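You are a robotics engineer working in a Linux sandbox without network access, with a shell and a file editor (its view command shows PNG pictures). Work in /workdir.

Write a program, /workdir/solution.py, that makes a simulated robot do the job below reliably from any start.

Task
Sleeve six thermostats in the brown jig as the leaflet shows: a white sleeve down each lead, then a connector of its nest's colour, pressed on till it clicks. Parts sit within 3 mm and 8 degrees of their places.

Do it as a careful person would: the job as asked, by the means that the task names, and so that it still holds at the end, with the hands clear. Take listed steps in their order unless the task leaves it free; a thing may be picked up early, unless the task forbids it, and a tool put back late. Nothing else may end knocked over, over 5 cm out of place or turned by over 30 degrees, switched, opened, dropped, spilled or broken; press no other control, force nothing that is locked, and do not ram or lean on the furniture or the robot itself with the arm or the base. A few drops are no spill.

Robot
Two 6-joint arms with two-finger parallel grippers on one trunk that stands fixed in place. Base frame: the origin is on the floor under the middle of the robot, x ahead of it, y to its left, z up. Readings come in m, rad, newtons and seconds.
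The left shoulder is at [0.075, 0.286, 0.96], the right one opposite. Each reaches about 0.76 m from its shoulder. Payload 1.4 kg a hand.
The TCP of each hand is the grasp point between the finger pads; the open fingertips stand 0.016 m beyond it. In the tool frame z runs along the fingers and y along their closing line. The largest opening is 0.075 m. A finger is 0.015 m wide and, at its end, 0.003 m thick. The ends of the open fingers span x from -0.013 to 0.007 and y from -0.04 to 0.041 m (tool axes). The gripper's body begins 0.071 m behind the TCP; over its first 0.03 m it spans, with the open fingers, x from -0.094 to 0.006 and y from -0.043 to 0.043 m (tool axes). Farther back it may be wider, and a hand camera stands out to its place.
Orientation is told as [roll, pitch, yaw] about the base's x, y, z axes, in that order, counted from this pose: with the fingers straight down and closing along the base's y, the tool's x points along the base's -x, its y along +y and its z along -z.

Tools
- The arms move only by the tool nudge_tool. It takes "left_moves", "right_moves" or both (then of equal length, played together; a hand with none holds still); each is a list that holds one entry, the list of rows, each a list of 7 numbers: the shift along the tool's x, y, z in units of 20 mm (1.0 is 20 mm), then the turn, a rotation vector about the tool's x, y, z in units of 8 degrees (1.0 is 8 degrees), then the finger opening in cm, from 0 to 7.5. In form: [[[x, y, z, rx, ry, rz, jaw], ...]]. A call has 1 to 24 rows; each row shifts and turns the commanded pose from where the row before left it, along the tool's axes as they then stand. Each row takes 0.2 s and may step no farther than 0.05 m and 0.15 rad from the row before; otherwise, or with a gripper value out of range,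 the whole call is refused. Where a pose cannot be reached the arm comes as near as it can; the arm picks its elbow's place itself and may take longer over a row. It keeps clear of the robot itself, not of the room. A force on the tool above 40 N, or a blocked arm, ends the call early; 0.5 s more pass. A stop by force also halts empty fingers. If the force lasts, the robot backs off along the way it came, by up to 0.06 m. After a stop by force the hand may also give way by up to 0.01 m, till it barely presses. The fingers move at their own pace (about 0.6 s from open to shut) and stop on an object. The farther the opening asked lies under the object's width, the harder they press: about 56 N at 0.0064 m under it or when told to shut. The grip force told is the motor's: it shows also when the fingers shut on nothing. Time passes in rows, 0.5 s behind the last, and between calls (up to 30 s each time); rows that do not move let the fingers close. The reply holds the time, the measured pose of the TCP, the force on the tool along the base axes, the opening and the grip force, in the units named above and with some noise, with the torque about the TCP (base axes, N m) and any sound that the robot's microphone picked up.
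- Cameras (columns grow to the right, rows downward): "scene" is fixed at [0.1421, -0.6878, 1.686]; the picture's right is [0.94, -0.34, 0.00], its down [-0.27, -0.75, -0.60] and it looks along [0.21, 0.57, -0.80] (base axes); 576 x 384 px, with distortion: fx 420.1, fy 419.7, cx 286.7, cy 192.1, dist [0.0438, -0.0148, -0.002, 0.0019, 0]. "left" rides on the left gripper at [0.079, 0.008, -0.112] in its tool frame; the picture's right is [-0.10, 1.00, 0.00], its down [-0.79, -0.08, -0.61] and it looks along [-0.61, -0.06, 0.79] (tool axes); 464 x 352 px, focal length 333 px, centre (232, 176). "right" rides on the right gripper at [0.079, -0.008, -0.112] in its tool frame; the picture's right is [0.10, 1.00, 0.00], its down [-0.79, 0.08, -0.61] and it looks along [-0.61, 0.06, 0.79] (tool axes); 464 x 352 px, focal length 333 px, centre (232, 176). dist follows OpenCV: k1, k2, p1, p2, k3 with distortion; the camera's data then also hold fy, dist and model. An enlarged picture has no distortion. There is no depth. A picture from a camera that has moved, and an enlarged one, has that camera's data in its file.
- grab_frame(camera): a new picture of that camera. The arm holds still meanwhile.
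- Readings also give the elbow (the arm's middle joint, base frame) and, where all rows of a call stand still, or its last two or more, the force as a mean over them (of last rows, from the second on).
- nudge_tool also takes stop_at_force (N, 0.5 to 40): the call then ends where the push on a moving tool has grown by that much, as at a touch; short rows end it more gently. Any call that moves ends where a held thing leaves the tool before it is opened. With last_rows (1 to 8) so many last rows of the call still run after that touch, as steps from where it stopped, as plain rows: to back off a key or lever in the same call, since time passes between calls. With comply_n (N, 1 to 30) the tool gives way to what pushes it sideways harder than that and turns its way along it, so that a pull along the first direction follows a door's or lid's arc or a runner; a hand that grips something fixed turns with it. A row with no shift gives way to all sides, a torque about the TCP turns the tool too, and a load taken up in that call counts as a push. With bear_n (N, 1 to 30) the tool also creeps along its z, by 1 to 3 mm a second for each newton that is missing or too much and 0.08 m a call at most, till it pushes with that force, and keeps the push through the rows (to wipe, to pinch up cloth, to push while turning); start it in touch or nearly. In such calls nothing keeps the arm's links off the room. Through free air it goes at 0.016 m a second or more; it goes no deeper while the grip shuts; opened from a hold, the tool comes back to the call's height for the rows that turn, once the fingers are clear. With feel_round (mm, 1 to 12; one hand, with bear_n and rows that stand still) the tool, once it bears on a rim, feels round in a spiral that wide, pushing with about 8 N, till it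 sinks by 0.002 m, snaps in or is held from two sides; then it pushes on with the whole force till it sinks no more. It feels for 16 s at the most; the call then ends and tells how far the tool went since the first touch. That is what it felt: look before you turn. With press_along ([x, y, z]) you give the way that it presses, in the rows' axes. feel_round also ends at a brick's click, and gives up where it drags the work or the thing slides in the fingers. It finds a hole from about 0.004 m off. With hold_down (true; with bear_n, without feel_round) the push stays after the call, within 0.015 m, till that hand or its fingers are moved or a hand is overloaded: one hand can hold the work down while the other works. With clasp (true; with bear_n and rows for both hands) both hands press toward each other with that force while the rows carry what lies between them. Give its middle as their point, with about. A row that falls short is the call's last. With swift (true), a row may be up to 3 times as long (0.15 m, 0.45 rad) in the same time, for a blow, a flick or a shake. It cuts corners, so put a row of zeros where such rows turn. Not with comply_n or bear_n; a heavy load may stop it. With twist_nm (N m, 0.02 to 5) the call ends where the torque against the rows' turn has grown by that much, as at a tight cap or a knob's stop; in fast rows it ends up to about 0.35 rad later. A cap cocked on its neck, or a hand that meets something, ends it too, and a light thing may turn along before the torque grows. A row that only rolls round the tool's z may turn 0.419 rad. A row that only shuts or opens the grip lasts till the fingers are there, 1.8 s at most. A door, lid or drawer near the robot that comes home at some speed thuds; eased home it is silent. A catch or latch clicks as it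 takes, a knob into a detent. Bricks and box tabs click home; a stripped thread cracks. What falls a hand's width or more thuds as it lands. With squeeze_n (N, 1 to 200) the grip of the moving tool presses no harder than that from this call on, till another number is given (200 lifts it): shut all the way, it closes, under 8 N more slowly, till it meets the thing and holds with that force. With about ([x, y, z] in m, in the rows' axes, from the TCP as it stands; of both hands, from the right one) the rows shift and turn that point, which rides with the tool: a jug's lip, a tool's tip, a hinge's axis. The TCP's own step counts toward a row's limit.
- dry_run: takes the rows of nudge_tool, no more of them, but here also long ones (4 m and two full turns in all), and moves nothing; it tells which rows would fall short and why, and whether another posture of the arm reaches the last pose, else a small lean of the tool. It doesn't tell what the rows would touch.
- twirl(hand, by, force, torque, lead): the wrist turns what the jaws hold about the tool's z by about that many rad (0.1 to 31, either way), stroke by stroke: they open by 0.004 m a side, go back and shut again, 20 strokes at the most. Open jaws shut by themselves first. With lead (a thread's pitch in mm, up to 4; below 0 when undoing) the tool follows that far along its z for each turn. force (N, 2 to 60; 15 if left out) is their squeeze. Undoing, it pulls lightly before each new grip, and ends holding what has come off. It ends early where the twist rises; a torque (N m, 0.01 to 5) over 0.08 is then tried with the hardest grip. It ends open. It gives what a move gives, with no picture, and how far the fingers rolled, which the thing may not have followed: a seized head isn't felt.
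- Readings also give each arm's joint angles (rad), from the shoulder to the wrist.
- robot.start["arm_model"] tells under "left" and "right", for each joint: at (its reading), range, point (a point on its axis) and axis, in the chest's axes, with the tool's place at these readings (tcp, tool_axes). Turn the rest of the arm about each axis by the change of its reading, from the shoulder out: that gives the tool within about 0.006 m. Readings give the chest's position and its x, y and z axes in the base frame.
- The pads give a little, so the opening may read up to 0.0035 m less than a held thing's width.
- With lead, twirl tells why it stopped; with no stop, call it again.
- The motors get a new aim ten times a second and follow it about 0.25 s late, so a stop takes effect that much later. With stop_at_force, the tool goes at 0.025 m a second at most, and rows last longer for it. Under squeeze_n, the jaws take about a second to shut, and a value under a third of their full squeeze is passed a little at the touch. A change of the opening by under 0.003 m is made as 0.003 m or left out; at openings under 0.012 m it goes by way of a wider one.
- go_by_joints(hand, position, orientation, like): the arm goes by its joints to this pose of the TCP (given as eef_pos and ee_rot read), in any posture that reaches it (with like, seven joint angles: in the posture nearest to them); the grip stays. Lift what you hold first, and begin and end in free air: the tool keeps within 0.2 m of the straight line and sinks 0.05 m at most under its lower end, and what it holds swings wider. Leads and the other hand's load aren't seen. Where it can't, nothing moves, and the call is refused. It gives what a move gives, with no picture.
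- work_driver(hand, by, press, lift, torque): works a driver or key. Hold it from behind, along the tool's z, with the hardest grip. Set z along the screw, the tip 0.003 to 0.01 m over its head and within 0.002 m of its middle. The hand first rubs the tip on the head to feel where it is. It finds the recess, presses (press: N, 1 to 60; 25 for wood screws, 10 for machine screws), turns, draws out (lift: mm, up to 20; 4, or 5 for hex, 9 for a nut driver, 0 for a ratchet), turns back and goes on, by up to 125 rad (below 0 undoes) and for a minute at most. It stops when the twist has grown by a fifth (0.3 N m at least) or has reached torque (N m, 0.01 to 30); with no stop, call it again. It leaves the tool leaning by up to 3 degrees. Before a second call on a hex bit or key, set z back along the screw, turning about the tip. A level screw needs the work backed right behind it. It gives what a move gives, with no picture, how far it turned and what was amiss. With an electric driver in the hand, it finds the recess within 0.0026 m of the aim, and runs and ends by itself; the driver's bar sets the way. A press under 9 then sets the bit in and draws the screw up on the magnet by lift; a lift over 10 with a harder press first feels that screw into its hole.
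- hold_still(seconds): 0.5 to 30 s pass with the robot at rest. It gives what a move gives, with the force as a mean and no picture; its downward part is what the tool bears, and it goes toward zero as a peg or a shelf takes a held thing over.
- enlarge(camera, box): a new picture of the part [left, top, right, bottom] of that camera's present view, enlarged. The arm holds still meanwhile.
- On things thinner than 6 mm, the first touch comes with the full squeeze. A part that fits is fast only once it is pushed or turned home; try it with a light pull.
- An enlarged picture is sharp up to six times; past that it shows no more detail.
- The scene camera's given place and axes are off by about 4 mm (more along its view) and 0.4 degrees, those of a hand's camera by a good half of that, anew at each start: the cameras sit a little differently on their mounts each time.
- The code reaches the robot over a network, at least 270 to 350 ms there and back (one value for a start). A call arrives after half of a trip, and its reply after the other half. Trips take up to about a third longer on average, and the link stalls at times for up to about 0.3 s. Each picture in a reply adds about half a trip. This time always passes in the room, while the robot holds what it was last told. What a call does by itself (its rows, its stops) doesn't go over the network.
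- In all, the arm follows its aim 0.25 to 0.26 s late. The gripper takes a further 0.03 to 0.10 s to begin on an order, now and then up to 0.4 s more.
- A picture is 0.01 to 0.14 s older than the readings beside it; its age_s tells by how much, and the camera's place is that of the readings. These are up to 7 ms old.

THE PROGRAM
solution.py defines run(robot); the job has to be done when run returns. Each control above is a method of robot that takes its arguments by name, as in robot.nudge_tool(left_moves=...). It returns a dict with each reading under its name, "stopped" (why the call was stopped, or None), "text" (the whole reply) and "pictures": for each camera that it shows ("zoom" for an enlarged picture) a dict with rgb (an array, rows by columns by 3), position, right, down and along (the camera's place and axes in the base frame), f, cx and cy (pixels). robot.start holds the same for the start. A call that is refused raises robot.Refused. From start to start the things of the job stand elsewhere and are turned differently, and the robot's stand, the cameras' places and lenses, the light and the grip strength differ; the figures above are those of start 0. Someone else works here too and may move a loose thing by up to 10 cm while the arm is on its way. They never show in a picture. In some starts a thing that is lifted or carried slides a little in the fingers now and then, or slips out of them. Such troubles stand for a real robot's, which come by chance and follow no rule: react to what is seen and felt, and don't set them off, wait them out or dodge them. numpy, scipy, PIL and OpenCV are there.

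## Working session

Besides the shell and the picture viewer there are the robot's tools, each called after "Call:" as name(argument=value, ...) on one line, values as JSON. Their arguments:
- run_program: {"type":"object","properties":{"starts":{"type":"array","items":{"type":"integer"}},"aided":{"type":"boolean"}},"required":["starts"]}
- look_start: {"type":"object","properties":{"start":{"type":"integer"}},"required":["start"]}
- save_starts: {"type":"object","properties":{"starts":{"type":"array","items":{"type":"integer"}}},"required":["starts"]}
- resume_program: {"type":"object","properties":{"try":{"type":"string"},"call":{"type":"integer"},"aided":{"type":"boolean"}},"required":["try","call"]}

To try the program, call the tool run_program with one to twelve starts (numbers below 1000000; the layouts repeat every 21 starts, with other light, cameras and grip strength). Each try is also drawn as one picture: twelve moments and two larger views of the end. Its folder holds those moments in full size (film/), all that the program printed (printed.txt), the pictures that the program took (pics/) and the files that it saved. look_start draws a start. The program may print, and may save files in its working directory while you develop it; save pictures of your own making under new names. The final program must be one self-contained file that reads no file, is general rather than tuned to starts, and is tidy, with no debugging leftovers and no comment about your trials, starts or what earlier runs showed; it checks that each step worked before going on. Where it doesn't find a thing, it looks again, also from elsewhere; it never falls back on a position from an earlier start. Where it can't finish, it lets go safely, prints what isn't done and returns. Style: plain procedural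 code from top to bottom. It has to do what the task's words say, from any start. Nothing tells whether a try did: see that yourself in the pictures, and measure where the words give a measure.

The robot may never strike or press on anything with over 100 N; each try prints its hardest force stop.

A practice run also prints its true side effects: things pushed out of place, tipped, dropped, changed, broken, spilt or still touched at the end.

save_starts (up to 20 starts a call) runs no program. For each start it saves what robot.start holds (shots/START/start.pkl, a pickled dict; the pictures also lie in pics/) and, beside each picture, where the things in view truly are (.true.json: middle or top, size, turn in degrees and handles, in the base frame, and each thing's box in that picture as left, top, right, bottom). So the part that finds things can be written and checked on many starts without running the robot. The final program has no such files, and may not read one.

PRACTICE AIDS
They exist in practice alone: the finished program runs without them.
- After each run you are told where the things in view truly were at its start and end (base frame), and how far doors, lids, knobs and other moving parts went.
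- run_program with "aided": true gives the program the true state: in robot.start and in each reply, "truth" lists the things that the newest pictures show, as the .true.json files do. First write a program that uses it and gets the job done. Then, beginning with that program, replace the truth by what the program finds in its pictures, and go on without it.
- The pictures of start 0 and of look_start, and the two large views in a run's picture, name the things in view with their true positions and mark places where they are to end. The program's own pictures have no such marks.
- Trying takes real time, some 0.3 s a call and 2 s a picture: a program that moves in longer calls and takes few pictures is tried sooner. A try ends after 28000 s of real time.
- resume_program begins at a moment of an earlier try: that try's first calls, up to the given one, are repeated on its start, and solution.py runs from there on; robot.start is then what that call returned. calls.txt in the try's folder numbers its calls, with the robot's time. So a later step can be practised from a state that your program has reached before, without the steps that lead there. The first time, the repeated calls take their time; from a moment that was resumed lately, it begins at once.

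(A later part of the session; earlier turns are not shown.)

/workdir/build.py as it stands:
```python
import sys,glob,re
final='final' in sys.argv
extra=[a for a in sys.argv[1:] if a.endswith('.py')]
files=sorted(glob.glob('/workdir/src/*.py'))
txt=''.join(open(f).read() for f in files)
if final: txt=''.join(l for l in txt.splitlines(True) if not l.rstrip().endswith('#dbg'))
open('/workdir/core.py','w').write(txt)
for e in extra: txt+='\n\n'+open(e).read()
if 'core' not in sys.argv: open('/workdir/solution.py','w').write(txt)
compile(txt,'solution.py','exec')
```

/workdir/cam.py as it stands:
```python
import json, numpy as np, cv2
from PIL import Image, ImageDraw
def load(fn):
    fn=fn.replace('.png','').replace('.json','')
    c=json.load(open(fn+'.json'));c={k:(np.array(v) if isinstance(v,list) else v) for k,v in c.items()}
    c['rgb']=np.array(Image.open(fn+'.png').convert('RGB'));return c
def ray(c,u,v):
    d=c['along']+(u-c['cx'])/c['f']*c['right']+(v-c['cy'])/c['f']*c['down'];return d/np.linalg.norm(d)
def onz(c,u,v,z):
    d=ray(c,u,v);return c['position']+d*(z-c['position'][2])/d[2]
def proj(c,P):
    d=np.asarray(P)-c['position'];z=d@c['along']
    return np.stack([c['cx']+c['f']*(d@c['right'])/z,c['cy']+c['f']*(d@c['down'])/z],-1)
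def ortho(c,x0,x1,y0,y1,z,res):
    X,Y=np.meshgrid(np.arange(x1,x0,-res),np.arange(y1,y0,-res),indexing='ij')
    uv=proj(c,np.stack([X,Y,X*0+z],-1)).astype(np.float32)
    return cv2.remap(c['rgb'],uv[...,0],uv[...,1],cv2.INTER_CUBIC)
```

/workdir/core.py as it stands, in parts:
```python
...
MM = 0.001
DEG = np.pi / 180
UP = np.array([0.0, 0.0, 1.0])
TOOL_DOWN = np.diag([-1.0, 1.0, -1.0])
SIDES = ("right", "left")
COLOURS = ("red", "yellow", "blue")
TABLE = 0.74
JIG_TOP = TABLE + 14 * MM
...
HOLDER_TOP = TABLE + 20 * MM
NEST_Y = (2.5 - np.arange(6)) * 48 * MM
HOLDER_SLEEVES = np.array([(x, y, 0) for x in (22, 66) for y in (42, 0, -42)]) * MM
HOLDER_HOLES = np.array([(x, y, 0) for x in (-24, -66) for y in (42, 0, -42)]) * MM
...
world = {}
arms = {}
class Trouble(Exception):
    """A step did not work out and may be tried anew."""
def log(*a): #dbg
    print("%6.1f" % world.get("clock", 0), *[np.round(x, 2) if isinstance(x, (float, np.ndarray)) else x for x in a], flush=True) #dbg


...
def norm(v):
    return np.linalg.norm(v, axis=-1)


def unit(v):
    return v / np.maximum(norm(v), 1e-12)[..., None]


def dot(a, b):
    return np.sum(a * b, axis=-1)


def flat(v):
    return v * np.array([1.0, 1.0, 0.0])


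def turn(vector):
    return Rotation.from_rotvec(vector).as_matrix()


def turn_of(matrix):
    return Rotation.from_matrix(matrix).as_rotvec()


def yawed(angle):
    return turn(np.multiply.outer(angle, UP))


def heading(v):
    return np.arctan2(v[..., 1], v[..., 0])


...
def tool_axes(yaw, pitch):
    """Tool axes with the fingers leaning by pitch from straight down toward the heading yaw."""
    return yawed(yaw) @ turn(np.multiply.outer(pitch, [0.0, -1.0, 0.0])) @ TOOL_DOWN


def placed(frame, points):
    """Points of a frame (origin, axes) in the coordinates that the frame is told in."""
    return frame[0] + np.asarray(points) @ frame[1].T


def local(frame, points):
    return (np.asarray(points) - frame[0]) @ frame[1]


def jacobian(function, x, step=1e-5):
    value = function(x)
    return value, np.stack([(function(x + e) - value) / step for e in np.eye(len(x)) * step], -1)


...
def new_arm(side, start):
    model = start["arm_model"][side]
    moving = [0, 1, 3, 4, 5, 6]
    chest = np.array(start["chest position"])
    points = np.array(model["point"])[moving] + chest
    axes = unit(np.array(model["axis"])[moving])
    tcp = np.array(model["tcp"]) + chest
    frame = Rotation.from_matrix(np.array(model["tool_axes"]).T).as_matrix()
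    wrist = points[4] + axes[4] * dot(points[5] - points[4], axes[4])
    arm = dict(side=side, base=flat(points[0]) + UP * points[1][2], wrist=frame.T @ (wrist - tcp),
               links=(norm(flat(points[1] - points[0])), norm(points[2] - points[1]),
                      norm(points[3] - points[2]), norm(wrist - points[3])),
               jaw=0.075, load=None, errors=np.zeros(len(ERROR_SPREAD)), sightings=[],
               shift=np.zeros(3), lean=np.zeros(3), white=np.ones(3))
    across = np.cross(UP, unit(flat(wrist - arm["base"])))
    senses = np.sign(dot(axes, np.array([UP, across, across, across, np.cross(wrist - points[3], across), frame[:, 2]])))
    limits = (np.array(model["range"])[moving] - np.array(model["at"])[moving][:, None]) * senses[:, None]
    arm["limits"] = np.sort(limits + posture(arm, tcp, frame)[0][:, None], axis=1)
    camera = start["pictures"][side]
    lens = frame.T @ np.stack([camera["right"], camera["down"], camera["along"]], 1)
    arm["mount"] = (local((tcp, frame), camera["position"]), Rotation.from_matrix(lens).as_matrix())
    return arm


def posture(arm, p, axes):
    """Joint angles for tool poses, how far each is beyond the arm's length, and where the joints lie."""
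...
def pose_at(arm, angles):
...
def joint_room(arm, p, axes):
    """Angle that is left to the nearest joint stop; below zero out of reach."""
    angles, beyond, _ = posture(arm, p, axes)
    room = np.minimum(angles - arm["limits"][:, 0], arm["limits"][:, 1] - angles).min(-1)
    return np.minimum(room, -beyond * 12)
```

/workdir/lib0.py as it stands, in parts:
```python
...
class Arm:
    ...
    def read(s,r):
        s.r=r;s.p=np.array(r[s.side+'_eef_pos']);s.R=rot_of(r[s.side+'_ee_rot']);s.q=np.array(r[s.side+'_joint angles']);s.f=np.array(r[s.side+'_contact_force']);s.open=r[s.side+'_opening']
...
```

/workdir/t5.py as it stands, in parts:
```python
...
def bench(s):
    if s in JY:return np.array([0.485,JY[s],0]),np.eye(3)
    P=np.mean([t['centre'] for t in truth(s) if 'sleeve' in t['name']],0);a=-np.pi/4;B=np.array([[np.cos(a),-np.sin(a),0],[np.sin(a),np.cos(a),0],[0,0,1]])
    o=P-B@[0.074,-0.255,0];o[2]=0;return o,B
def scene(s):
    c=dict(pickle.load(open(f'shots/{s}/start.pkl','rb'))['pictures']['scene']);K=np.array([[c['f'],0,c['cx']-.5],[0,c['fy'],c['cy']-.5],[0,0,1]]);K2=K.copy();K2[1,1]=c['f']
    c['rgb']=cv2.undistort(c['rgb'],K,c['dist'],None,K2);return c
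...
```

View /workdir/pics/a.png

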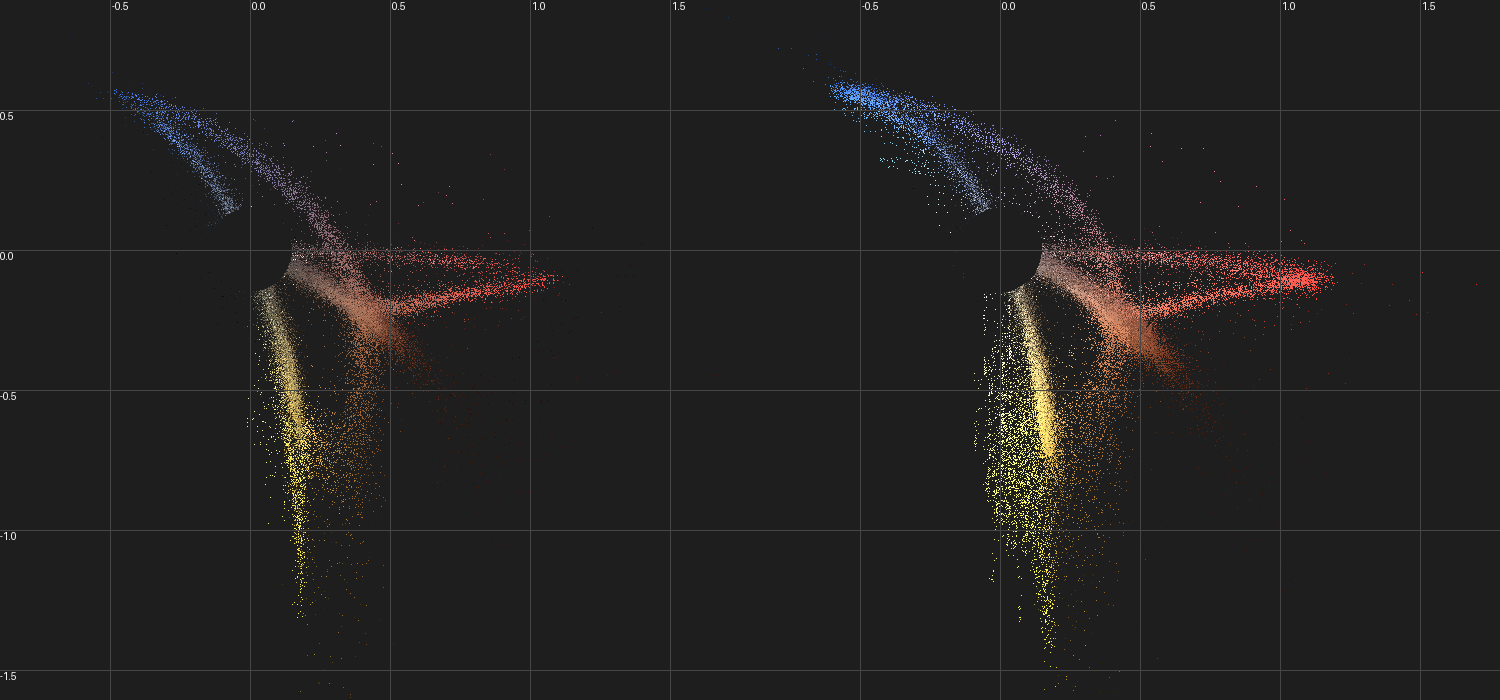

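```bash
cd /workdir; cat > src/25_room.py <<'EOF'


# ---------------------------------------------------------------- keeping clear

def finger_balls(opening):
    """Balls (x, y, z, radius) that fill the two fingers, in the tool's frame."""
    balls = []
    for z, thick in ((14.5, 3), (11, 3.6), (6, 4.4), (0, 5.3), (-8, 6.5), (-16, 9), (-26, 13), (-38, 18)):
        back = -21 + z + 0.7 * thick
        for x in np.linspace(7 - thick / 2, back, int((7 - back) / max(thick, 4.5)) + 2):
            balls += [(x, s * (opening / MM + thick) / 2, z, thick / 2) for s in (-1, 1)]
    return np.array(balls) * MM


def hand_balls(arm, opening):
    wide = opening / MM / 2 + 12
    balls = [(x, s * wide, -60, 13) for x in (-5, -26, -47, -68, -89) for s in (-1, 1)]
    balls += [(x, y, -85, 17) for x in (-9, -33, -57, -81) for y in (-30, 0, 30)]
    balls += [(-44, 0, z, 33) for z in (-115, -145, -175)]
    beside = arm["mount"][0][1] / MM
    balls += [(x, beside, -124, 8) for x in (0, 14, 28, 42, 56)] + [(85, beside, -121, 20)]
    return np.array(balls) * MM


def arm_balls(arm, p, axes, opening):
    """Middles and radii of the balls that fill the hand and the links, for several poses."""
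    hand = hand_balls(arm, opening)
    joints = posture(arm, p, axes)[2]
    links = [joints["wrist"] + 0.05 * joints["pivot"], joints["wrist"]]
    links += [joints["knuckle"] + t * (joints["elbow"] - joints["knuckle"]) for t in (0, 0.25, 0.5, 0.75, 1)]
    links += [(joints["elbow"] + joints["shoulder"]) / 2]
    middles = np.concatenate([p[:, None] + hand[:, :3] @ axes.transpose(0, 2, 1), np.stack(links, 1)], 1)
    return middles, np.r_[hand[:, 3], np.array([50, 38, 48, 42, 42, 42, 55, 45]) * MM]


def box_gap(points, frame, low, high):
    inside = local(frame, points)
    out = np.maximum(np.array(low) - inside, inside - np.array(high))
    return norm(np.maximum(out, 0)) + np.minimum(out.max(-1), 0)


def rod_gap(points, a, b, radius):
    t = np.clip((points - a) @ (b - a) / max(dot(b - a, b - a), 1e-12), 0, 1)
    return norm(points - a - t[..., None] * (b - a)) - radius


def room_gap(points, spare=()):
    """Distance from points to the bench and to what stands on it, but for the parts to be spared."""
    gap = points[..., 2] - TABLE
    for box in world["boxes"]:
        gap = np.minimum(gap, box_gap(points, *box))
    low = points[..., 2] < TABLE + 0.2
    some, least = points[low], gap[low]
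    for part in world["parts"]:
        if not any(part is other for other in spare):
            for rod in rods_of(part):
                least = np.minimum(least, rod_gap(some, *rod))
    gap[low] = least
    return gap


def clearance(arm, p, axes, opening, spare=(), alone=False):
    """Free room round the fingers with their load, and round the rest of the arm, for several poses."""
    p, axes = np.reshape(p, (-1, 3)), np.reshape(axes, (-1, 3, 3))
    fingers = finger_balls(opening)
    if arm["load"] is not None:
        fingers = np.vstack([fingers, arm["load"]])
    tips = p[:, None] + fingers[:, :3] @ axes.transpose(0, 2, 1)
    middles, radii = arm_balls(arm, p, axes, opening)
    near = (room_gap(tips, spare) - fingers[:, 3]).min(1)
    far = (room_gap(middles, spare) - radii).min(1)
    own = rod_gap(middles[:, :-3], arm["base"] - 0.07 * UP, arm["base"], 0.05) - radii[:-3]
    shoulder, elbow = (posture(arm, p, axes)[2][name][:, None] for name in ("shoulder", "elbow"))
    for t in (0.3, 0.55, 0.8):
        hand = norm(middles[:, :-8] - shoulder - t * (elbow - shoulder)) - radii[:-8] - 0.04
        far = np.minimum(far, hand.min(1))
    far = np.minimum(far, own.min(1))
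    if not alone:
        far = np.minimum(far, arms_gap(arm, p, axes, opening, other_arm(arm), tool_pose(other_arm(arm))) - 0.01)
    return near, far


def arms_gap(arm, p, axes, opening, other, other_pose):
    def balls(which, at, turned, jaw):
        middles, radii = arm_balls(which, at, turned, jaw)
        fingers = np.array([(x, s * (jaw / MM / 2 + 4), z, r) for x, z, r in ((0, 4, 14), (-14, -22, 24), (-44, -40, 20))
                            for s in (-1, 1)]) * MM
        tips = at[:, None] + fingers[:, :3] @ turned.transpose(0, 2, 1)
        return np.concatenate([middles, tips], 1), np.r_[radii, fingers[:, 3]]

    mine, my_radii = balls(arm, np.reshape(p, (-1, 3)), np.reshape(axes, (-1, 3, 3)), opening)
    theirs, their_radii = balls(other, other_pose[0][None], other_pose[1][None], other["jaw"])
    return (norm(mine[:, :, None] - theirs[0]) - my_radii[:, None] - their_radii).min((1, 2))


def lowest_point(arm, p, axes):
    p, axes = np.reshape(p, (-1, 3)), np.reshape(axes, (-1, 3, 3))
    balls = np.vstack([finger_balls(arm["jaw"]), hand_balls(arm, arm["jaw"])] + [arm["load"]] * (arm["load"] is not None))
    return (p[:, None, 2] + axes[:, 2] @ balls[:, :3].T - balls[:, 3]).min(1)


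def other_arm(arm):
    return arms["left" if arm["side"] == "right" else "right"]
EOF
cat > src/30_move.py <<'EOF'


# ---------------------------------------------------------------- moving

# Spread of what makes the true hand differ from its reading: joint offsets, sag of the
# joints under the arm's weight, and the shift and tilt of the arm's foot.
ERROR_SPREAD = np.r_[np.full(6, 1.5 * DEG), np.full(4, 2.0 * DEG), np.full(3, 8 * MM), np.full(2, 0.3 * DEG)]
CRUISE = TABLE + 0.135


def error_basis(arm, p, axes):
    """Shift and turn of the hand (6 rows) for each kind of error (columns)."""
    joints = posture(arm, p, axes)[2]
    across = joints["across"]
    hinges = [(UP, arm["base"]), (across, joints["shoulder"]), (across, joints["elbow"]), (across, joints["knuckle"]),
              (joints["pivot"], joints["wrist"]), (axes[:, 2], joints["wrist"])]
    columns = [np.r_[np.cross(axis, p - at), axis] for axis, at in hinges]
    weight = joints["wrist"] + 0.05 * axes[:, 2]
    columns += [columns[i] * dot(np.cross(weight - hinges[i][1], -UP), hinges[i][0]) / lever
                for i, lever in ((1, 0.5), (2, 0.4), (3, 0.2), (4, 0.2))]
    columns += [np.r_[e, 0, 0, 0] for e in np.eye(3)]
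    columns += [np.r_[np.cross(e, p - arm["base"]), e] for e in np.eye(3)[:2]]
    return np.array(columns).T


def pose_error(arm, p, axes):
    return error_basis(arm, p, axes) @ arm["errors"]


def true_pose(arm, reading):
    error = pose_error(arm, *reading)
    return reading[0] + error[:3], turn(error[3:]) @ reading[1]


def reading_for(arm, p, axes):
    error = pose_error(arm, p, axes)
    error = pose_error(arm, p - error[:3], turn(-error[3:]) @ axes)
    return p - error[:3], turn(-error[3:]) @ axes


def tool_pose(arm):
    return true_pose(arm, arm["reading"])


def take_readings(reply):
    world["clock"] = reply["clock"]
    for side, arm in arms.items():
        arm["reading"] = (np.array(reply[side + "_eef_pos"]),
                          Rotation.from_euler("xyz", reply[side + "_ee_rot"]).as_matrix() @ TOOL_DOWN)
        arm["opening"] = reply[side + "_opening"]
        arm["force"] = np.array(reply[side + "_contact_force"])


def play(arm, poses, rest=0, **options):
    """Send the commanded pose through these poses, told as readings. Returns the last reply."""
    rows = []
    for p, axes in poses:
        at, frame = arm["aim"]
        rows.append([*local(arm["aim"], p) / 0.02, *turn_of(frame.T @ axes) / (8 * DEG), arm["jaw"] * 100])
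        arm["aim"] = (p, axes)
    rows += [[0, 0, 0, 0, 0, 0, arm["jaw"] * 100]] * rest
    for first in range(0, len(rows), 24):
        moves = {arm["side"] + "_moves": [np.array(rows[first:first + 24], float).tolist()]}
        reply = world["robot"].nudge_tool(**moves, **options)
        take_readings(reply)
        if reply["stopped"]:
            log("STOPPED", arm["side"], reply["stopped"], arm["force"]) #dbg
            arm["aim"] = arm["reading"]
            break
    return reply


def straight(start, goal, pace=0.03):
    spin = turn_of(goal[1] @ start[1].T)
    count = int(max(norm(goal[0] - start[0]) / pace, norm(spin) / 0.12)) + 1
    return [(start[0] + t * (goal[0] - start[0]), turn(t * spin) @ start[1]) for t in np.arange(1, count + 1) / count]


def by_joints(arm, start, goal):
    first, last = posture(arm, *start)[0], posture(arm, *goal)[0]
    count = 2
    while True:
        poses = [pose_at(arm, first + t * (last - first)) for t in np.linspace(0, 1, count + 1)]
        excess = max(max(norm(b[0] - a[0]) / 0.04, norm(turn_of(b[1] @ a[1].T)) / 0.14) for a, b in zip(poses, poses[1:]))
        if excess <= 1:
            return poses[1:]
        count = int(count * excess) + 1


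def stacked(poses):
    return np.array([pose[0] for pose in poses]), np.array([pose[1] for pose in poses])


def raised(arm, pose, height):
    """A pose above this one with all of the hand above the height, drawn in and leant as the joints need."""
    p, axes = pose
    out = unit(flat(p - arm["base"]))
    choices = [(pull, lean) for pull in np.arange(0, 0.21, 0.02) for lean in np.arange(-30, 41, 10) * DEG]
    choices.sort(key=lambda c: c[0] + 0.1 * abs(c[1]))
    turned = turn(np.array([lean * np.cross(out, UP) for _, lean in choices])) @ axes
    points = np.array([p - pull * out for pull, _ in choices])
    points[:, 2] += np.maximum(height - lowest_point(arm, points, turned), 0)
    good = np.flatnonzero(joint_room(arm, points, turned) > min(0.06, joint_room(arm, p, axes) - 0.001))
    return (points[good[0]], turned[good[0]]) if len(good) else None


def way_is_free(arm, start, poses, spare):
    """The way must keep its distance; it may be as close to things as its two ends are."""
    p, axes = stacked([start] + poses)
    p, axes = np.vstack([p, (p[1:] + p[:-1]) / 2]), np.vstack([axes, axes[1:]])
    ends = [0, len(poses)]
    room = joint_room(arm, p, axes)
    if room.min() < min(0.02, room[ends].min() - 0.001):
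        return False
    near, far = clearance(arm, p, axes, arm["jaw"], spare)
    return near.min() > min(0.006, near[ends].min() - 0.001) and far.min() > min(0.01, far[ends].min() - 0.001)


def find_way(arm, start, goal, spare):
    if norm(goal[0] - start[0]) < 0.07 and norm(turn_of(goal[1] @ start[1].T)) < 0.5:
        if way_is_free(arm, start, straight(start, goal), spare):
            return straight(start, goal)
    swings = [posture(arm, *pose)[0][0] for pose in (start, goal)]
    tucked = [[], [pose_at(arm, [np.mean(swings), 0.1, 1.5, 1.0, 0, 0])],
              [pose_at(arm, [swing, -0.4, 1.8, 1.0, 0, 0]) for swing in swings]]
    for between in tucked:
        for height in (CRUISE, CRUISE + 0.04, CRUISE + 0.1):
            above = [raised(arm, pose, height) for pose in (start, goal)]
            if above[0] is None or above[1] is None:
                continue
            stops = [above[0]] + between + [above[1]]
            middle = sum((by_joints(arm, a, b) for a, b in zip(stops, stops[1:])), [])
            poses = straight(start, above[0], 0.025) + middle + straight(above[1], goal, 0.025)
            if lowest_point(arm, *stacked(middle)).min() > CRUISE - 0.012 and way_is_free(arm, start, poses, spare):
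                return poses
    return None


def travel(arm, p, axes, spare=()):
    """Take the hand to a pose through free air, over the top of the things on the bench."""
    arm["aim"] = arm["reading"]
    start = tool_pose(arm)
    poses = find_way(arm, start, (p, axes), spare)
    if poses is None:
        raise Trouble("no free way for the %s arm" % arm["side"])
    readings = []
    for pose in poses:
        readings += straight(readings[-1] if readings else arm["aim"], reading_for(arm, *pose), 0.048, 0.148)
    for attempt in range(3):
        if play(arm, readings)["stopped"]:
            raise Trouble("the %s arm was stopped on its way" % arm["side"])
        goal = arm["aim"]
        if norm(goal[0] - arm["reading"][0]) < 4 * MM and norm(turn_of(goal[1] @ arm["reading"][1].T)) < 1.5 * DEG:
            return
        log("off goal", arm["side"], (goal[0] - arm["reading"][0]) / MM, turn_of(goal[1] @ arm["reading"][1].T) / DEG) #dbg
        arm["aim"] = arm["reading"]
        readings = straight(arm["aim"], goal)
    raise Trouble("the %s arm did not get to its goal" % arm["side"])


def step(arm, shift=np.zeros(3), spin=np.zeros(3), about=None, pace=0.01, rest=0, **options):
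    """Shift the commanded pose, and turn it about a point."""
    p, axes = arm["aim"]
    lever = np.zeros(3) if about is None else tool_pose(arm)[0] - about
    goal = (p + shift + turn(spin) @ lever - lever, turn(spin) @ axes)
    return play(arm, straight(arm["aim"], goal, pace), rest, **options)


def set_jaw(arm, opening, **options):
    arm["jaw"] = opening
    return play(arm, [], 1, **options)
EOF
sed -i 's/^def straight(start, goal, pace=0.03):/def straight(start, goal, pace=0.03, swing=0.12):/; s/norm(spin) \/ 0.12)) + 1/norm(spin) \/ swing)) + 1/' src/30_move.py
cat > src/40_see.py <<'EOF'


# ---------------------------------------------------------------- pictures

def project(view, points):
    inside = local(view["pose"], points)
    return view["centre"] + view["f"] * inside[..., :2] / np.maximum(inside[..., 2:], 1e-3)


def rays(view, pixels):
    slope = (np.asarray(pixels, float) - view["centre"]) / view["f"]
    return unit(np.concatenate([slope, np.ones_like(slope[..., :1])], -1) @ view["pose"][1].T)


def on_level(view, pixels, height):
    ray = rays(view, pixels)
    return view["pose"][0] + ray * (height - view["pose"][0][2]) / np.minimum(ray[..., 2:], -1e-6)


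def pixels_per_metre(view, point):
    return view["f"] / local(view["pose"], point)[..., 2]


def in_picture(view, pixels, margin=2):
    size = np.array(view["rgb"].shape[1::-1])
    return np.all((pixels >= margin) & (pixels <= size - 1 - margin), -1)


def sample(image, pixels, outside=0.0):
    shape = pixels.shape[:-1]
    count = int(np.prod(shape))
    padded = np.zeros((-(-count // 1000) * 1000, 2), np.float32)
    padded[:count] = np.clip(pixels.reshape(-1, 2), -9, 9999)
    values = cv2.remap(image, padded.reshape(-1, 1000, 2), None, cv2.INTER_LINEAR, borderValue=(outside,) * 3)
    return values.reshape((-1,) + image.shape[2:])[:count].reshape(shape + image.shape[2:])


def ramp(x, low, high):
    return np.clip((x - low) / (high - low), 0, 1)


def new_view(picture, white, pose=None):
    """A picture with its camera, and how much each pixel has of the colours that matter."""
    rgb = picture["rgb"].astype(np.float32) * white.astype(np.float32)
    logs = np.log(cv2.GaussianBlur(rgb, (0, 0), 0.6) + 8)
    warm, cold = logs[..., 0] - logs[..., 1], logs[..., 2] - logs[..., 1]
    lens = np.stack([picture["right"], picture["down"], picture["along"]], 1)
    view = dict(rgb=rgb, grey=rgb.mean(2), warm=warm, cold=cold, f=picture["f"], arm=None,
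                centre=np.array([picture["cx"], picture["cy"]]) - 0.5,
                pose=pose or (np.array(picture["position"]), Rotation.from_matrix(lens).as_matrix()),
                red=ramp(warm + cold, 0.35, 0.7), blue=ramp(cold - warm, 0.35, 0.7),
                yellow=ramp(-cold - 1.5 * warm, 0.1, 0.35), free=np.ones(rgb.shape[:2], np.float32))
    view["brown"] = ramp(warm, 0.14, 0.3) * (1 - view["red"]) * (1 - view["yellow"])
    return view


def camera_pose(arm, tool):
    return placed(tool, arm["mount"][0] + arm["shift"]), tool[1] @ arm["mount"][1]


def tool_of(arm, camera, shift):
    axes = camera[1] @ arm["mount"][1].T
    return camera[0] - axes @ (arm["mount"][0] + shift), axes


def finger_outlines(opening):
    corners = [(7, 16, 3), (-6, 16, 3), (7, -12, 7), (-34, -12, 7), (7, -55, 25), (-95, -50, 25)]
    for sign in (-1, 1):
        for rows in (corners[:4], corners[2:]):
            yield np.array([(x, sign * (opening / MM / 2 + y), z) for x, z, thick in rows for y in (0, thick)]) * MM
    yield np.array([(x, y, z) for x in (7, -95) for y in (-65, 65) for z in (-60, -80)]) * MM


def hand_view(arm, picture):
    view = new_view(picture, arm["white"])
    view["reading"] = tool_of(arm, view["pose"], np.zeros(3))
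    tool = true_pose(arm, view["reading"])
    view["pose"], view["arm"] = camera_pose(arm, tool), arm
    for outline in finger_outlines(arm["opening"]):
        hull = cv2.convexHull(np.clip(project(view, placed(tool, outline)), -9999, 9999).astype(np.int32))
        cv2.fillConvexPoly(view["free"], hull, 0.0)
    view["free"] = cv2.erode(view["free"], np.ones((2 * int(view["f"] / 200) + 1,) * 2, np.uint8))
    return view


def look(arm, point=None, zoom=1.0):
    """A picture from a hand's camera, or from the scene camera if arm is None, enlarged about a point."""
    name = arm["side"] if arm else "scene"
    whole = world["robot"].start["pictures"][name]
    size = np.array(whole["rgb"].shape[1::-1])
    middle = size / 2
    if point is not None:
        pose = camera_pose(arm, tool_pose(arm)) if arm else world["scene"]
        middle = project(dict(pose=pose, f=whole["f"], centre=np.array([whole["cx"], whole["cy"]])), point)
    span = np.round(size / zoom)
    corner = np.clip(np.round(middle - span / 2), 0, size - span)
    if arm and zoom == 1:
        picture = world["robot"].grab_frame(camera=name)["pictures"][name]
    else:
        picture = world["robot"].enlarge(camera=name, box=[int(x) for x in (*corner, *(corner + span))])["pictures"]["zoom"]
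    view = hand_view(arm, picture) if arm else new_view(picture, world["white"], world["scene"])
    keep(view, picture) #dbg
    return view
def keep(view, picture): #dbg
    world["shots"] = view["n"] = world.get("shots", 0) + 1 #dbg
    arm = view["arm"] #dbg
    pickle.dump(dict(picture=picture, pose=view["pose"], reading=view.get("reading"), clock=world.get("clock"), arm=arm and {k: v for k, v in arm.items() if k != "sightings"}, world={k: v for k, v in world.items() if k != "robot"}), open("v%03d.pkl" % view["n"], "wb")) #dbg


def white_balance(rgb):
    """Gains that make the bench grey; it fills most of a picture of the work."""
    pixels = rgb.reshape(-1, 3).astype(float) + 8
    cast = np.median(np.log(pixels / pixels[:, 1:2]), axis=0)
    return np.exp(-cast)


def fit_edges(view, outline, x, spread, reaches, image=None):
    """Fit the numbers x so that the outline comes to lie on edges of the picture.

    outline(x) gives pixels (n, 2, 2): points and their neighbours along the edge. spread is how far x
    may be off, reaches how far (pixels) an edge is sought in each round. Returns x, its information
    matrix, and for each point how far it lies from its edge (inf with no edge, nan if out of sight).
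    """
    image = cv2.GaussianBlur(view["rgb"] if image is None else image, (0, 0), 0.7)
    image = image.reshape(image.shape[:2] + (-1,))
    first, prior = np.array(x, float), np.diag(1 / np.square(spread))
    x = first.copy()
    for reach in reaches:
        pixels = outline(x)
        along = unit(pixels[:, 1] - pixels[:, 0])
        normal = np.stack([-along[:, 1], along[:, 0]], 1)
        offsets = np.arange(-reach - 1, reach + 1.01, 0.25)
        line = pixels[:, :1] + normal[:, None] * offsets[:, None]
        profile = np.mean([sample(image, line + t * along[:, None]) for t in (-1, 0, 1)], 0).reshape(len(line), len(offsets), -1)
        slope = norm(profile[:, 8:] - profile[:, :-8]) * (1 - 0.3 * (offsets[4:-4] / reach) ** 2)
        best = slope.argmax(1)
        found, strength = offsets[4:-4][best], slope.max(1)
        seen = (sample(view["free"], pixels[:, 0] + normal * found[:, None]) > 0.99) & in_picture(view, pixels[:, 0], 4)
        usable = seen * ramp(strength, 5, 20) * (best > 0) * (best < slope.shape[1] - 1)
        slopes = jacobian(lambda y: dot(outline(y)[:, 0], normal), x)[1]
        change = np.zeros(len(x))
        for width in np.geomspace(reach, max(reach / 4, 0.5), 6):
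            weights = usable / (1 + ((found - slopes @ change) / width) ** 2) ** 2 / (1 + width) ** 2
            information = (slopes.T * weights) @ slopes
            change = np.linalg.solve(information + prior, slopes.T @ (weights * found) + prior @ (first - x))
        x = x + change
    miss = np.where(usable > 0.2, abs(found - slopes @ change), np.inf)
    return x, information, np.where(seen, miss, np.nan)


def edge_line(a, b, count):
    points = np.array(a) + np.linspace(0.1, 0.9, count)[:, None] * (np.array(b) - np.array(a))
    return np.stack([points, points + 0.1 * MM * unit(np.array(b) - np.array(a))], 1)


def edge_box(x, y, z, counts):
    """Edges of a level rectangle; counts are the points on a side along x and on one along y."""
    lines = [edge_line((x[0], at, z), (x[1], at, z), counts[0]) for at in y]
    return np.vstack(lines + [edge_line((at, y[0], z), (at, y[1], z), counts[1]) for at in x])


def edge_ring(middle, radius, count):
    angles = np.arange(count)[:, None] * 2 * np.pi / count + np.array([0, 0.02])
    return np.array(middle) + radius * np.stack([np.cos(angles), np.sin(angles), 0 * angles], -1)
EOF
cat > src/50_bench.py <<'EOF'


# ---------------------------------------------------------------- the jig and the holder

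# The jig's frame lies in its top, amid the nests; y runs along the row, the coloured dots lie at -x.
DOTS = np.array([(-21 * MM, y, 0) for y in NEST_Y])
JIG_EDGES = np.vstack([edge_box((-32 * MM, 24 * MM), (-156 * MM, 156 * MM), 0, (8, 50))]
                      + [edge_box((-9.6 * MM, 9.6 * MM), (y - 15.6 * MM, y + 15.6 * MM), 0, (5, 7)) for y in NEST_Y]
                      + [edge_ring(middle, 7 * MM, 16) for middle in DOTS])
HOLDER_EDGES = np.vstack([edge_box((-84 * MM, 84 * MM), (-62 * MM, 62 * MM), 0, (24, 18))]
                         + [edge_ring(middle, 5.3 * MM, 12) for middle in HOLDER_HOLES])


def grid(xs, ys, z=0.0):
    return np.stack(np.broadcast_arrays(np.asarray(xs)[:, None], np.asarray(ys)[None], z), -1)


def level_frame(x, height):
    return np.array([x[0], x[1], height]), yawed(x[2])


def jig_score(view, pixels_of):
    """How well the picture shows the jig where pixels_of puts the points of the jig's frame."""
    def mean(name, points):
        return sample(view[name] * view["free"], pixels_of(points.reshape(-1, 3))).mean(-1)

    ys = np.linspace(-150, 150, 26) * MM
    score = mean("brown", grid(np.array([-8, 12, 20]) * MM, ys))
    score = score - mean("brown", grid(np.array([-44, 36]) * MM, ys))
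    score = score - 0.3 * mean("brown", grid(np.array([-20, 0, 20]) * MM, np.array([-172, 172]) * MM))
    for middle, colour in zip(DOTS, world.get("colours", [None] * 6)):
        spot = middle + grid(np.array([-3, 3]) * MM, np.array([-3, 3]) * MM)
        score = score + (mean(colour, spot) if colour else sum(mean(name, spot) for name in COLOURS)) / 4
    return score


def find_jig(view):
    """Place and heading of the jig, sought all over the bench in front of the robot, or None."""
    xs, ys = np.arange(0.1, 0.9, 0.004), np.arange(-0.8, 0.8, 0.004)
    brown = sample(view["brown"] * view["free"], project(view, grid(xs, ys, JIG_TOP)))
    square = grid(np.arange(-50, 51) * 0.004, np.arange(-50, 51) * 0.004)
    guesses = []
    for angle in np.arange(0, 180, 3) * DEG:
        across, along = np.abs(square @ yawed(angle))[..., :2].transpose(2, 0, 1)
        inside = (across < 0.028) & (along < 0.156)
        around = (across < 0.05) & (along < 0.19) & ~inside
        match = cv2.filter2D(brown, -1, (inside / inside.sum() - around / around.sum()).astype(np.float32),
                             borderType=cv2.BORDER_CONSTANT)
        i, j = np.unravel_index(match.argmax(), match.shape)
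        guesses.append((match[i, j], xs[i], ys[j], angle))
    quality, x, y, angle = max(guesses)
    if quality < 0.25:
        return None
    near = np.array([(*(np.array([x, y, 0]) + yawed(a) @ [u, v, 0])[:2], a) for a in angle + np.array([-2, 0, 2, 178, 180, 182]) * DEG
                     for u in np.arange(-12, 13, 3) * MM for v in np.arange(-72, 73, 3) * MM])
    origins = np.c_[near[:, :2], np.full(len(near), JIG_TOP)]
    score = jig_score(view, lambda points: project(view, origins[:, None] + points @ yawed(near[:, 2]).transpose(0, 2, 1)))
    return near[score.argmax()] if score.max() > 0.9 else None


def fit_level(view, edges, x, height, reaches):
    x, _, miss = fit_edges(view, lambda y: project(view, placed(level_frame(y, height), edges)), x,
                           (0.01, 0.01, 0.05), reaches)
    return x, np.mean(miss < 1.2)


def dot_colours(view):
    spots = project(view, placed(world["jig"], DOTS[:, None] + edge_ring((0, 0, 0), 5 * MM, 12)[:, 0]))
    return np.array([sample(view[name] * view["free"], spots).mean(1) for name in COLOURS]).T


def find_holder(view):
    """Place and heading of the holder, found by its six white sleeves, or None."""
    size = 2 * int(8 * MM * pixels_per_metre(view, world["jig"][0])) + 3
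    pale = cv2.GaussianBlur(view["rgb"].min(2), (0, 0), 0.8)
    ridge = cv2.dilate(ramp(cv2.morphologyEx(pale, cv2.MORPH_TOPHAT, np.ones((size, size), np.uint8)), 25, 80),
                       np.ones((3, 3), np.uint8))
    xs, ys = np.arange(-0.2, 0.25, 0.002), np.arange(-0.55, 0.55, 0.002)
    feet = placed(world["jig"], grid(xs, ys, HOLDER_TOP - JIG_TOP))
    standing = np.mean([sample(ridge, project(view, feet + h * UP)) for h in np.arange(4, 50, 5) * MM], 0)
    standing -= 0.5 * np.mean([sample(ridge, project(view, feet + h * UP)) for h in np.array([-12, -7, 57, 62]) * MM], 0)
    match = np.mean([ndimage.shift(standing, -offset[:2] / 0.002, order=1) for offset in HOLDER_SLEEVES], 0)
    if match.max() < 0.45:
        return None
    return np.r_[feet[np.unravel_index(match.argmax(), match.shape)][:2], heading(world["jig"][1][:, 0])]


def moved_camera(view, x):
    return dict(view, pose=(view["pose"][0] + x[:3], turn(x[3:]) @ view["pose"][1]))


def locate_camera(view, doubt=1.5 * DEG):
    """Correct a hand picture's camera pose by the jig and the holder in it. Tells whether that worked."""
    pixels = view["f"] * doubt
    reach = np.arange(-1, 1.01, min(0.25, view["f"] / 110 / pixels)) * pixels
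    shifts = grid(reach, reach)[..., :2].reshape(-1, 1, 2)
    guesses = []
    for roll in np.arange(-(doubt // (2 * DEG)), doubt // (2 * DEG) + 1) * 2 * DEG:
        rolled = moved_camera(view, np.r_[0, 0, 0, roll * view["pose"][1][:, 2]])
        score = jig_score(view, lambda points: project(rolled, placed(world["jig"], points)) + shifts)
        score -= 0.02 * norm(shifts[:, 0]) / pixels
        swing = np.cross(rays(rolled, view["centre"] + shifts[score.argmax(), 0]), rolled["pose"][1][:, 2])
        guesses.append((score.max(), roll, turn_of(turn(swing) @ turn(roll * view["pose"][1][:, 2]))))
    score, _, spin = max(guesses)
    x = np.r_[0, 0, 0, spin if score > 0.3 else np.zeros(3)]
    edges = np.vstack([placed(world["jig"], JIG_EDGES), placed(world["holder"], HOLDER_EDGES)])
    edges = edges[in_picture(view, project(moved_camera(view, x), edges[:, 0]), -20)]
    if len(edges) < 40:
        return False
    scale = view["f"] / 333
    x, information, miss = fit_edges(view, lambda y: project(moved_camera(view, y), edges), x, np.r_[[0.01] * 3, [doubt] * 3],
                                     (8 * scale, 5 * scale, 3 * scale, 2 + scale / 2, 2))
    hits = np.sum(miss < 0.8 + 0.2 * scale)
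    view["fit"] = (hits, np.sum(~np.isnan(miss)), x) #dbg
    if hits < 40 or hits < 0.5 * np.sum(~np.isnan(miss)):
        return False
    view["pose"], view["information"] = moved_camera(view, x)["pose"], information
    return True


def calibrate_camera(arm):
    """Find how the camera sits on its mount, from the open fingertips against the light wall."""
    view = look(arm, tool_pose(arm)[0], 1.7)
    tool = true_pose(arm, view["reading"])
    tips = placed(tool, [(6 * MM, s * (arm["opening"] / 2 + 1.2 * MM), 15.7 * MM) for s in (-1, 1)])
    grey = cv2.GaussianBlur(view["grey"], (0, 0), 0.7)
    seen = []
    for u, v in project(view, tips).astype(int):
        left, top = max(u - 36, 0), max(v - 40, 0)
        patch = cv2.resize(grey[top:v + 50, left:u + 36], None, fx=4, fy=4, interpolation=cv2.INTER_CUBIC)
        wall, finger = np.median(patch[:40]), np.percentile(patch, 5)
        labels = ndimage.label(patch < (wall + finger) / 2)[0]
        rows, columns = np.nonzero(labels == np.bincount(labels[-1], minlength=2)[1:].argmax() + 1)
        if wall < 1.6 * finger + 15 or len(rows) < 2000 or rows.min() < 8:
            return False
        end = rows < rows.min() + 10
        seen.append((np.array([columns[end].mean(), rows.min() - 0.5]) - 1.5) / 4 + (left, top))
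    shift = np.zeros(3)
    for _ in range(3):
        miss, slopes = jacobian(lambda x: (project(view, tips - tool[1] @ x) - seen).ravel(), shift)
        shift -= np.linalg.lstsq(slopes, miss, rcond=None)[0]
    log("mount", arm["side"], shift / MM, miss) #dbg
    if norm(shift) > 9 * MM or norm(miss) > 4:
        return False
    arm["shift"] = arm["shift"] + shift
    return True


def rods_of(part):
    return []
EOF
cat > e1.py <<'EOF'
def setup(robot):
    np.set_printoptions(linewidth=250,suppress=True,precision=2)
    world.update(robot=robot,boxes=[((np.zeros(3),np.eye(3)),(-0.15,-0.43,0.78),(0.165,0.43,0.895))],parts=[])
    for side in SIDES: arms[side]=new_arm(side,robot.start)
    take_readings(robot.start)
    for a in arms.values():a['aim']=a['reading']
    v=new_view(robot.start['pictures']['scene'],np.ones(3));world['scene']=v['pose'];world['white']=white_balance(v['rgb'])
    for a in arms.values():
        a['white']=white_balance(robot.start['pictures'][a['side']]['rgb'])
        travel(a,*pose_at(a,[0,-0.1,1.3,0.7,0,0]));log(tool_pose(a)[0],calibrate_camera(a))
        travel(a,*pose_at(a,[np.sign(a['base'][1])*0.9,-0.5,1.9,1.2,0,0]))
    v=look(None);x=find_jig(v);log('jig',x)
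    world['jig']=level_frame(x,JIG_TOP)
    v=look(None,world['jig'][0],2.5);x,q=fit_level(v,JIG_EDGES,x,JIG_TOP,(8,4,2,2));log('jig',x*1000,q)
    world['jig']=level_frame(x,JIG_TOP);world['colours']=[COLOURS[i] for i in dot_colours(v).argmax(1)]
    v=look(None,placed(world['jig'],(0,-0.2,0)),2);h=find_holder(v)
    world['holder']=level_frame(h,HOLDER_TOP)
    v=look(None,world['holder'][0],4);h,q=fit_level(v,HOLDER_EDGES,h,HOLDER_TOP,(8,4,2,2));world['holder']=level_frame(h,HOLDER_TOP)
    log('holder',local(world['jig'],world['holder'][0])*1000,(h[2]-x[2])/DEG,q,world['colours'])
    world['boxes']+=[(world['jig'],(-0.032,-0.156,-0.02),(0.024,0.156,0)),(world['holder'],(-0.084,-0.062,-0.02),(0.084,0.062,0.05)),((placed(world['jig'],(0.15,0,-0.014)),world['jig'][1]@turn(np.array([0,0.52,0]))),(0,-0.25,0),(0.3,0.9,0.31))]
def run(robot):
    setup(robot)
    rng=np.random.default_rng(1);data=[]
    for a in arms.values():
        n=0
        for k in range(3000):
            R=tool_axes(rng.uniform(-2.5,2.5),rng.uniform(-0.5,0.9));T=placed(world['jig'],(0,rng.uniform(-0.1,0.1),0))
            d=R@a['mount'][1]@unit(np.array([rng.uniform(-0.2,0.2),-0.27,1]));p=T-d*rng.uniform(0.2,0.42)-R@a['mount'][0]
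            if joint_room(a,p,R)<0.1 or lowest_point(a,p,R)[0]<0.865 or min(clearance(a,p,R,0.075))[0]<0.02:continue
            try:travel(a,p,R)
            except Trouble as e:log(e);continue
            for j in range(1 if n%4 else 4):
                if j:step(a,rng.normal(0,0.003,3))
                v=look(a);ok=locate_camera(v,7*DEG)
                if ok:data.append((a['side'],v['reading'],tool_of(a,v['pose'],a['shift']),v['information'],v['fit'],j))
                else:log('fail',v['n'],v.get('fit'))
            n+=1
            if n==16:break
        travel(a,*pose_at(a,[np.sign(a['base'][1])*0.9,-0.5,1.9,1.2,0,0]))
    pickle.dump(data,open('log.pkl','wb'))
EOF
python3 build.py e1.py; cat > t9.py <<'EOF'
exec(open('core.py').read())
import t5
np.set_printoptions(linewidth=200,suppress=True,precision=3)
for s in range(20):
    c=t5.scene(s);v=new_view(c,white_balance(c['rgb']));t=time.time();x=find_jig(v);o,B=t5.bench(s)
    if x is None:print(s,None);continue
    world['jig']=level_frame(x,JIG_TOP);h=find_holder(v)
    print(s,(x[:2]-o[:2])*1e3,round(x[2]/DEG),None if h is None else local(world['jig'],np.r_[h[:2],0])[:2]*1e3,round(time.time()-t,1),end='; ')
EOF
python3 t9.py
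```

```text
0 [0.947 7.104] 1 [  24. -254.] 0.4; 1 [ 3. -7.] 0 [  28. -252.] 0.3; 2 [  0.051 -14.842] 1 [  26. -264.] 0.3; 3 [-2.53  -2.891] 1 [  26. -252.] 0.3; 4 None
5 [-3.  0.] 0 [  28. -256.] 0.3; 6 [ 3.135 -8.669] 315 [  32. -258.] 0.3; 7 [-0.198 -6.835] 315 [  32. -260.] 0.3; 8 [-6.31   7.129] 314 [  36. -252.] 0.3; 9 [-2.844 -2.894] 1 [  22. -260.] 0.3; 10 [  1.104 -56.106] 359 [  28. -202.] 0.3; 11 [-4.865  0.498] 315 [  26. -258.] 0.3; 12 [6.104 0.053] 1 [  28. -262.] 0.3; 13 [8.947 3.104] 1 [  26. -264.] 0.3; 14 [ 4.894 44.104] 1 [  28. -310.] 0.3; 15 [-2.986 10.377] 315 [  26. -256.] 0.3; 16 [-3.053  8.896] 359 [  34. -254.] 0.3; 17 [-3.254 -2.131] 316 [  28. -262.] 0.3; 18 [ 5.104 -3.894] 1 [  26. -260.] 0.3; 19 [-2. -2.] 0 [  32. -260.] 0.3; 
```

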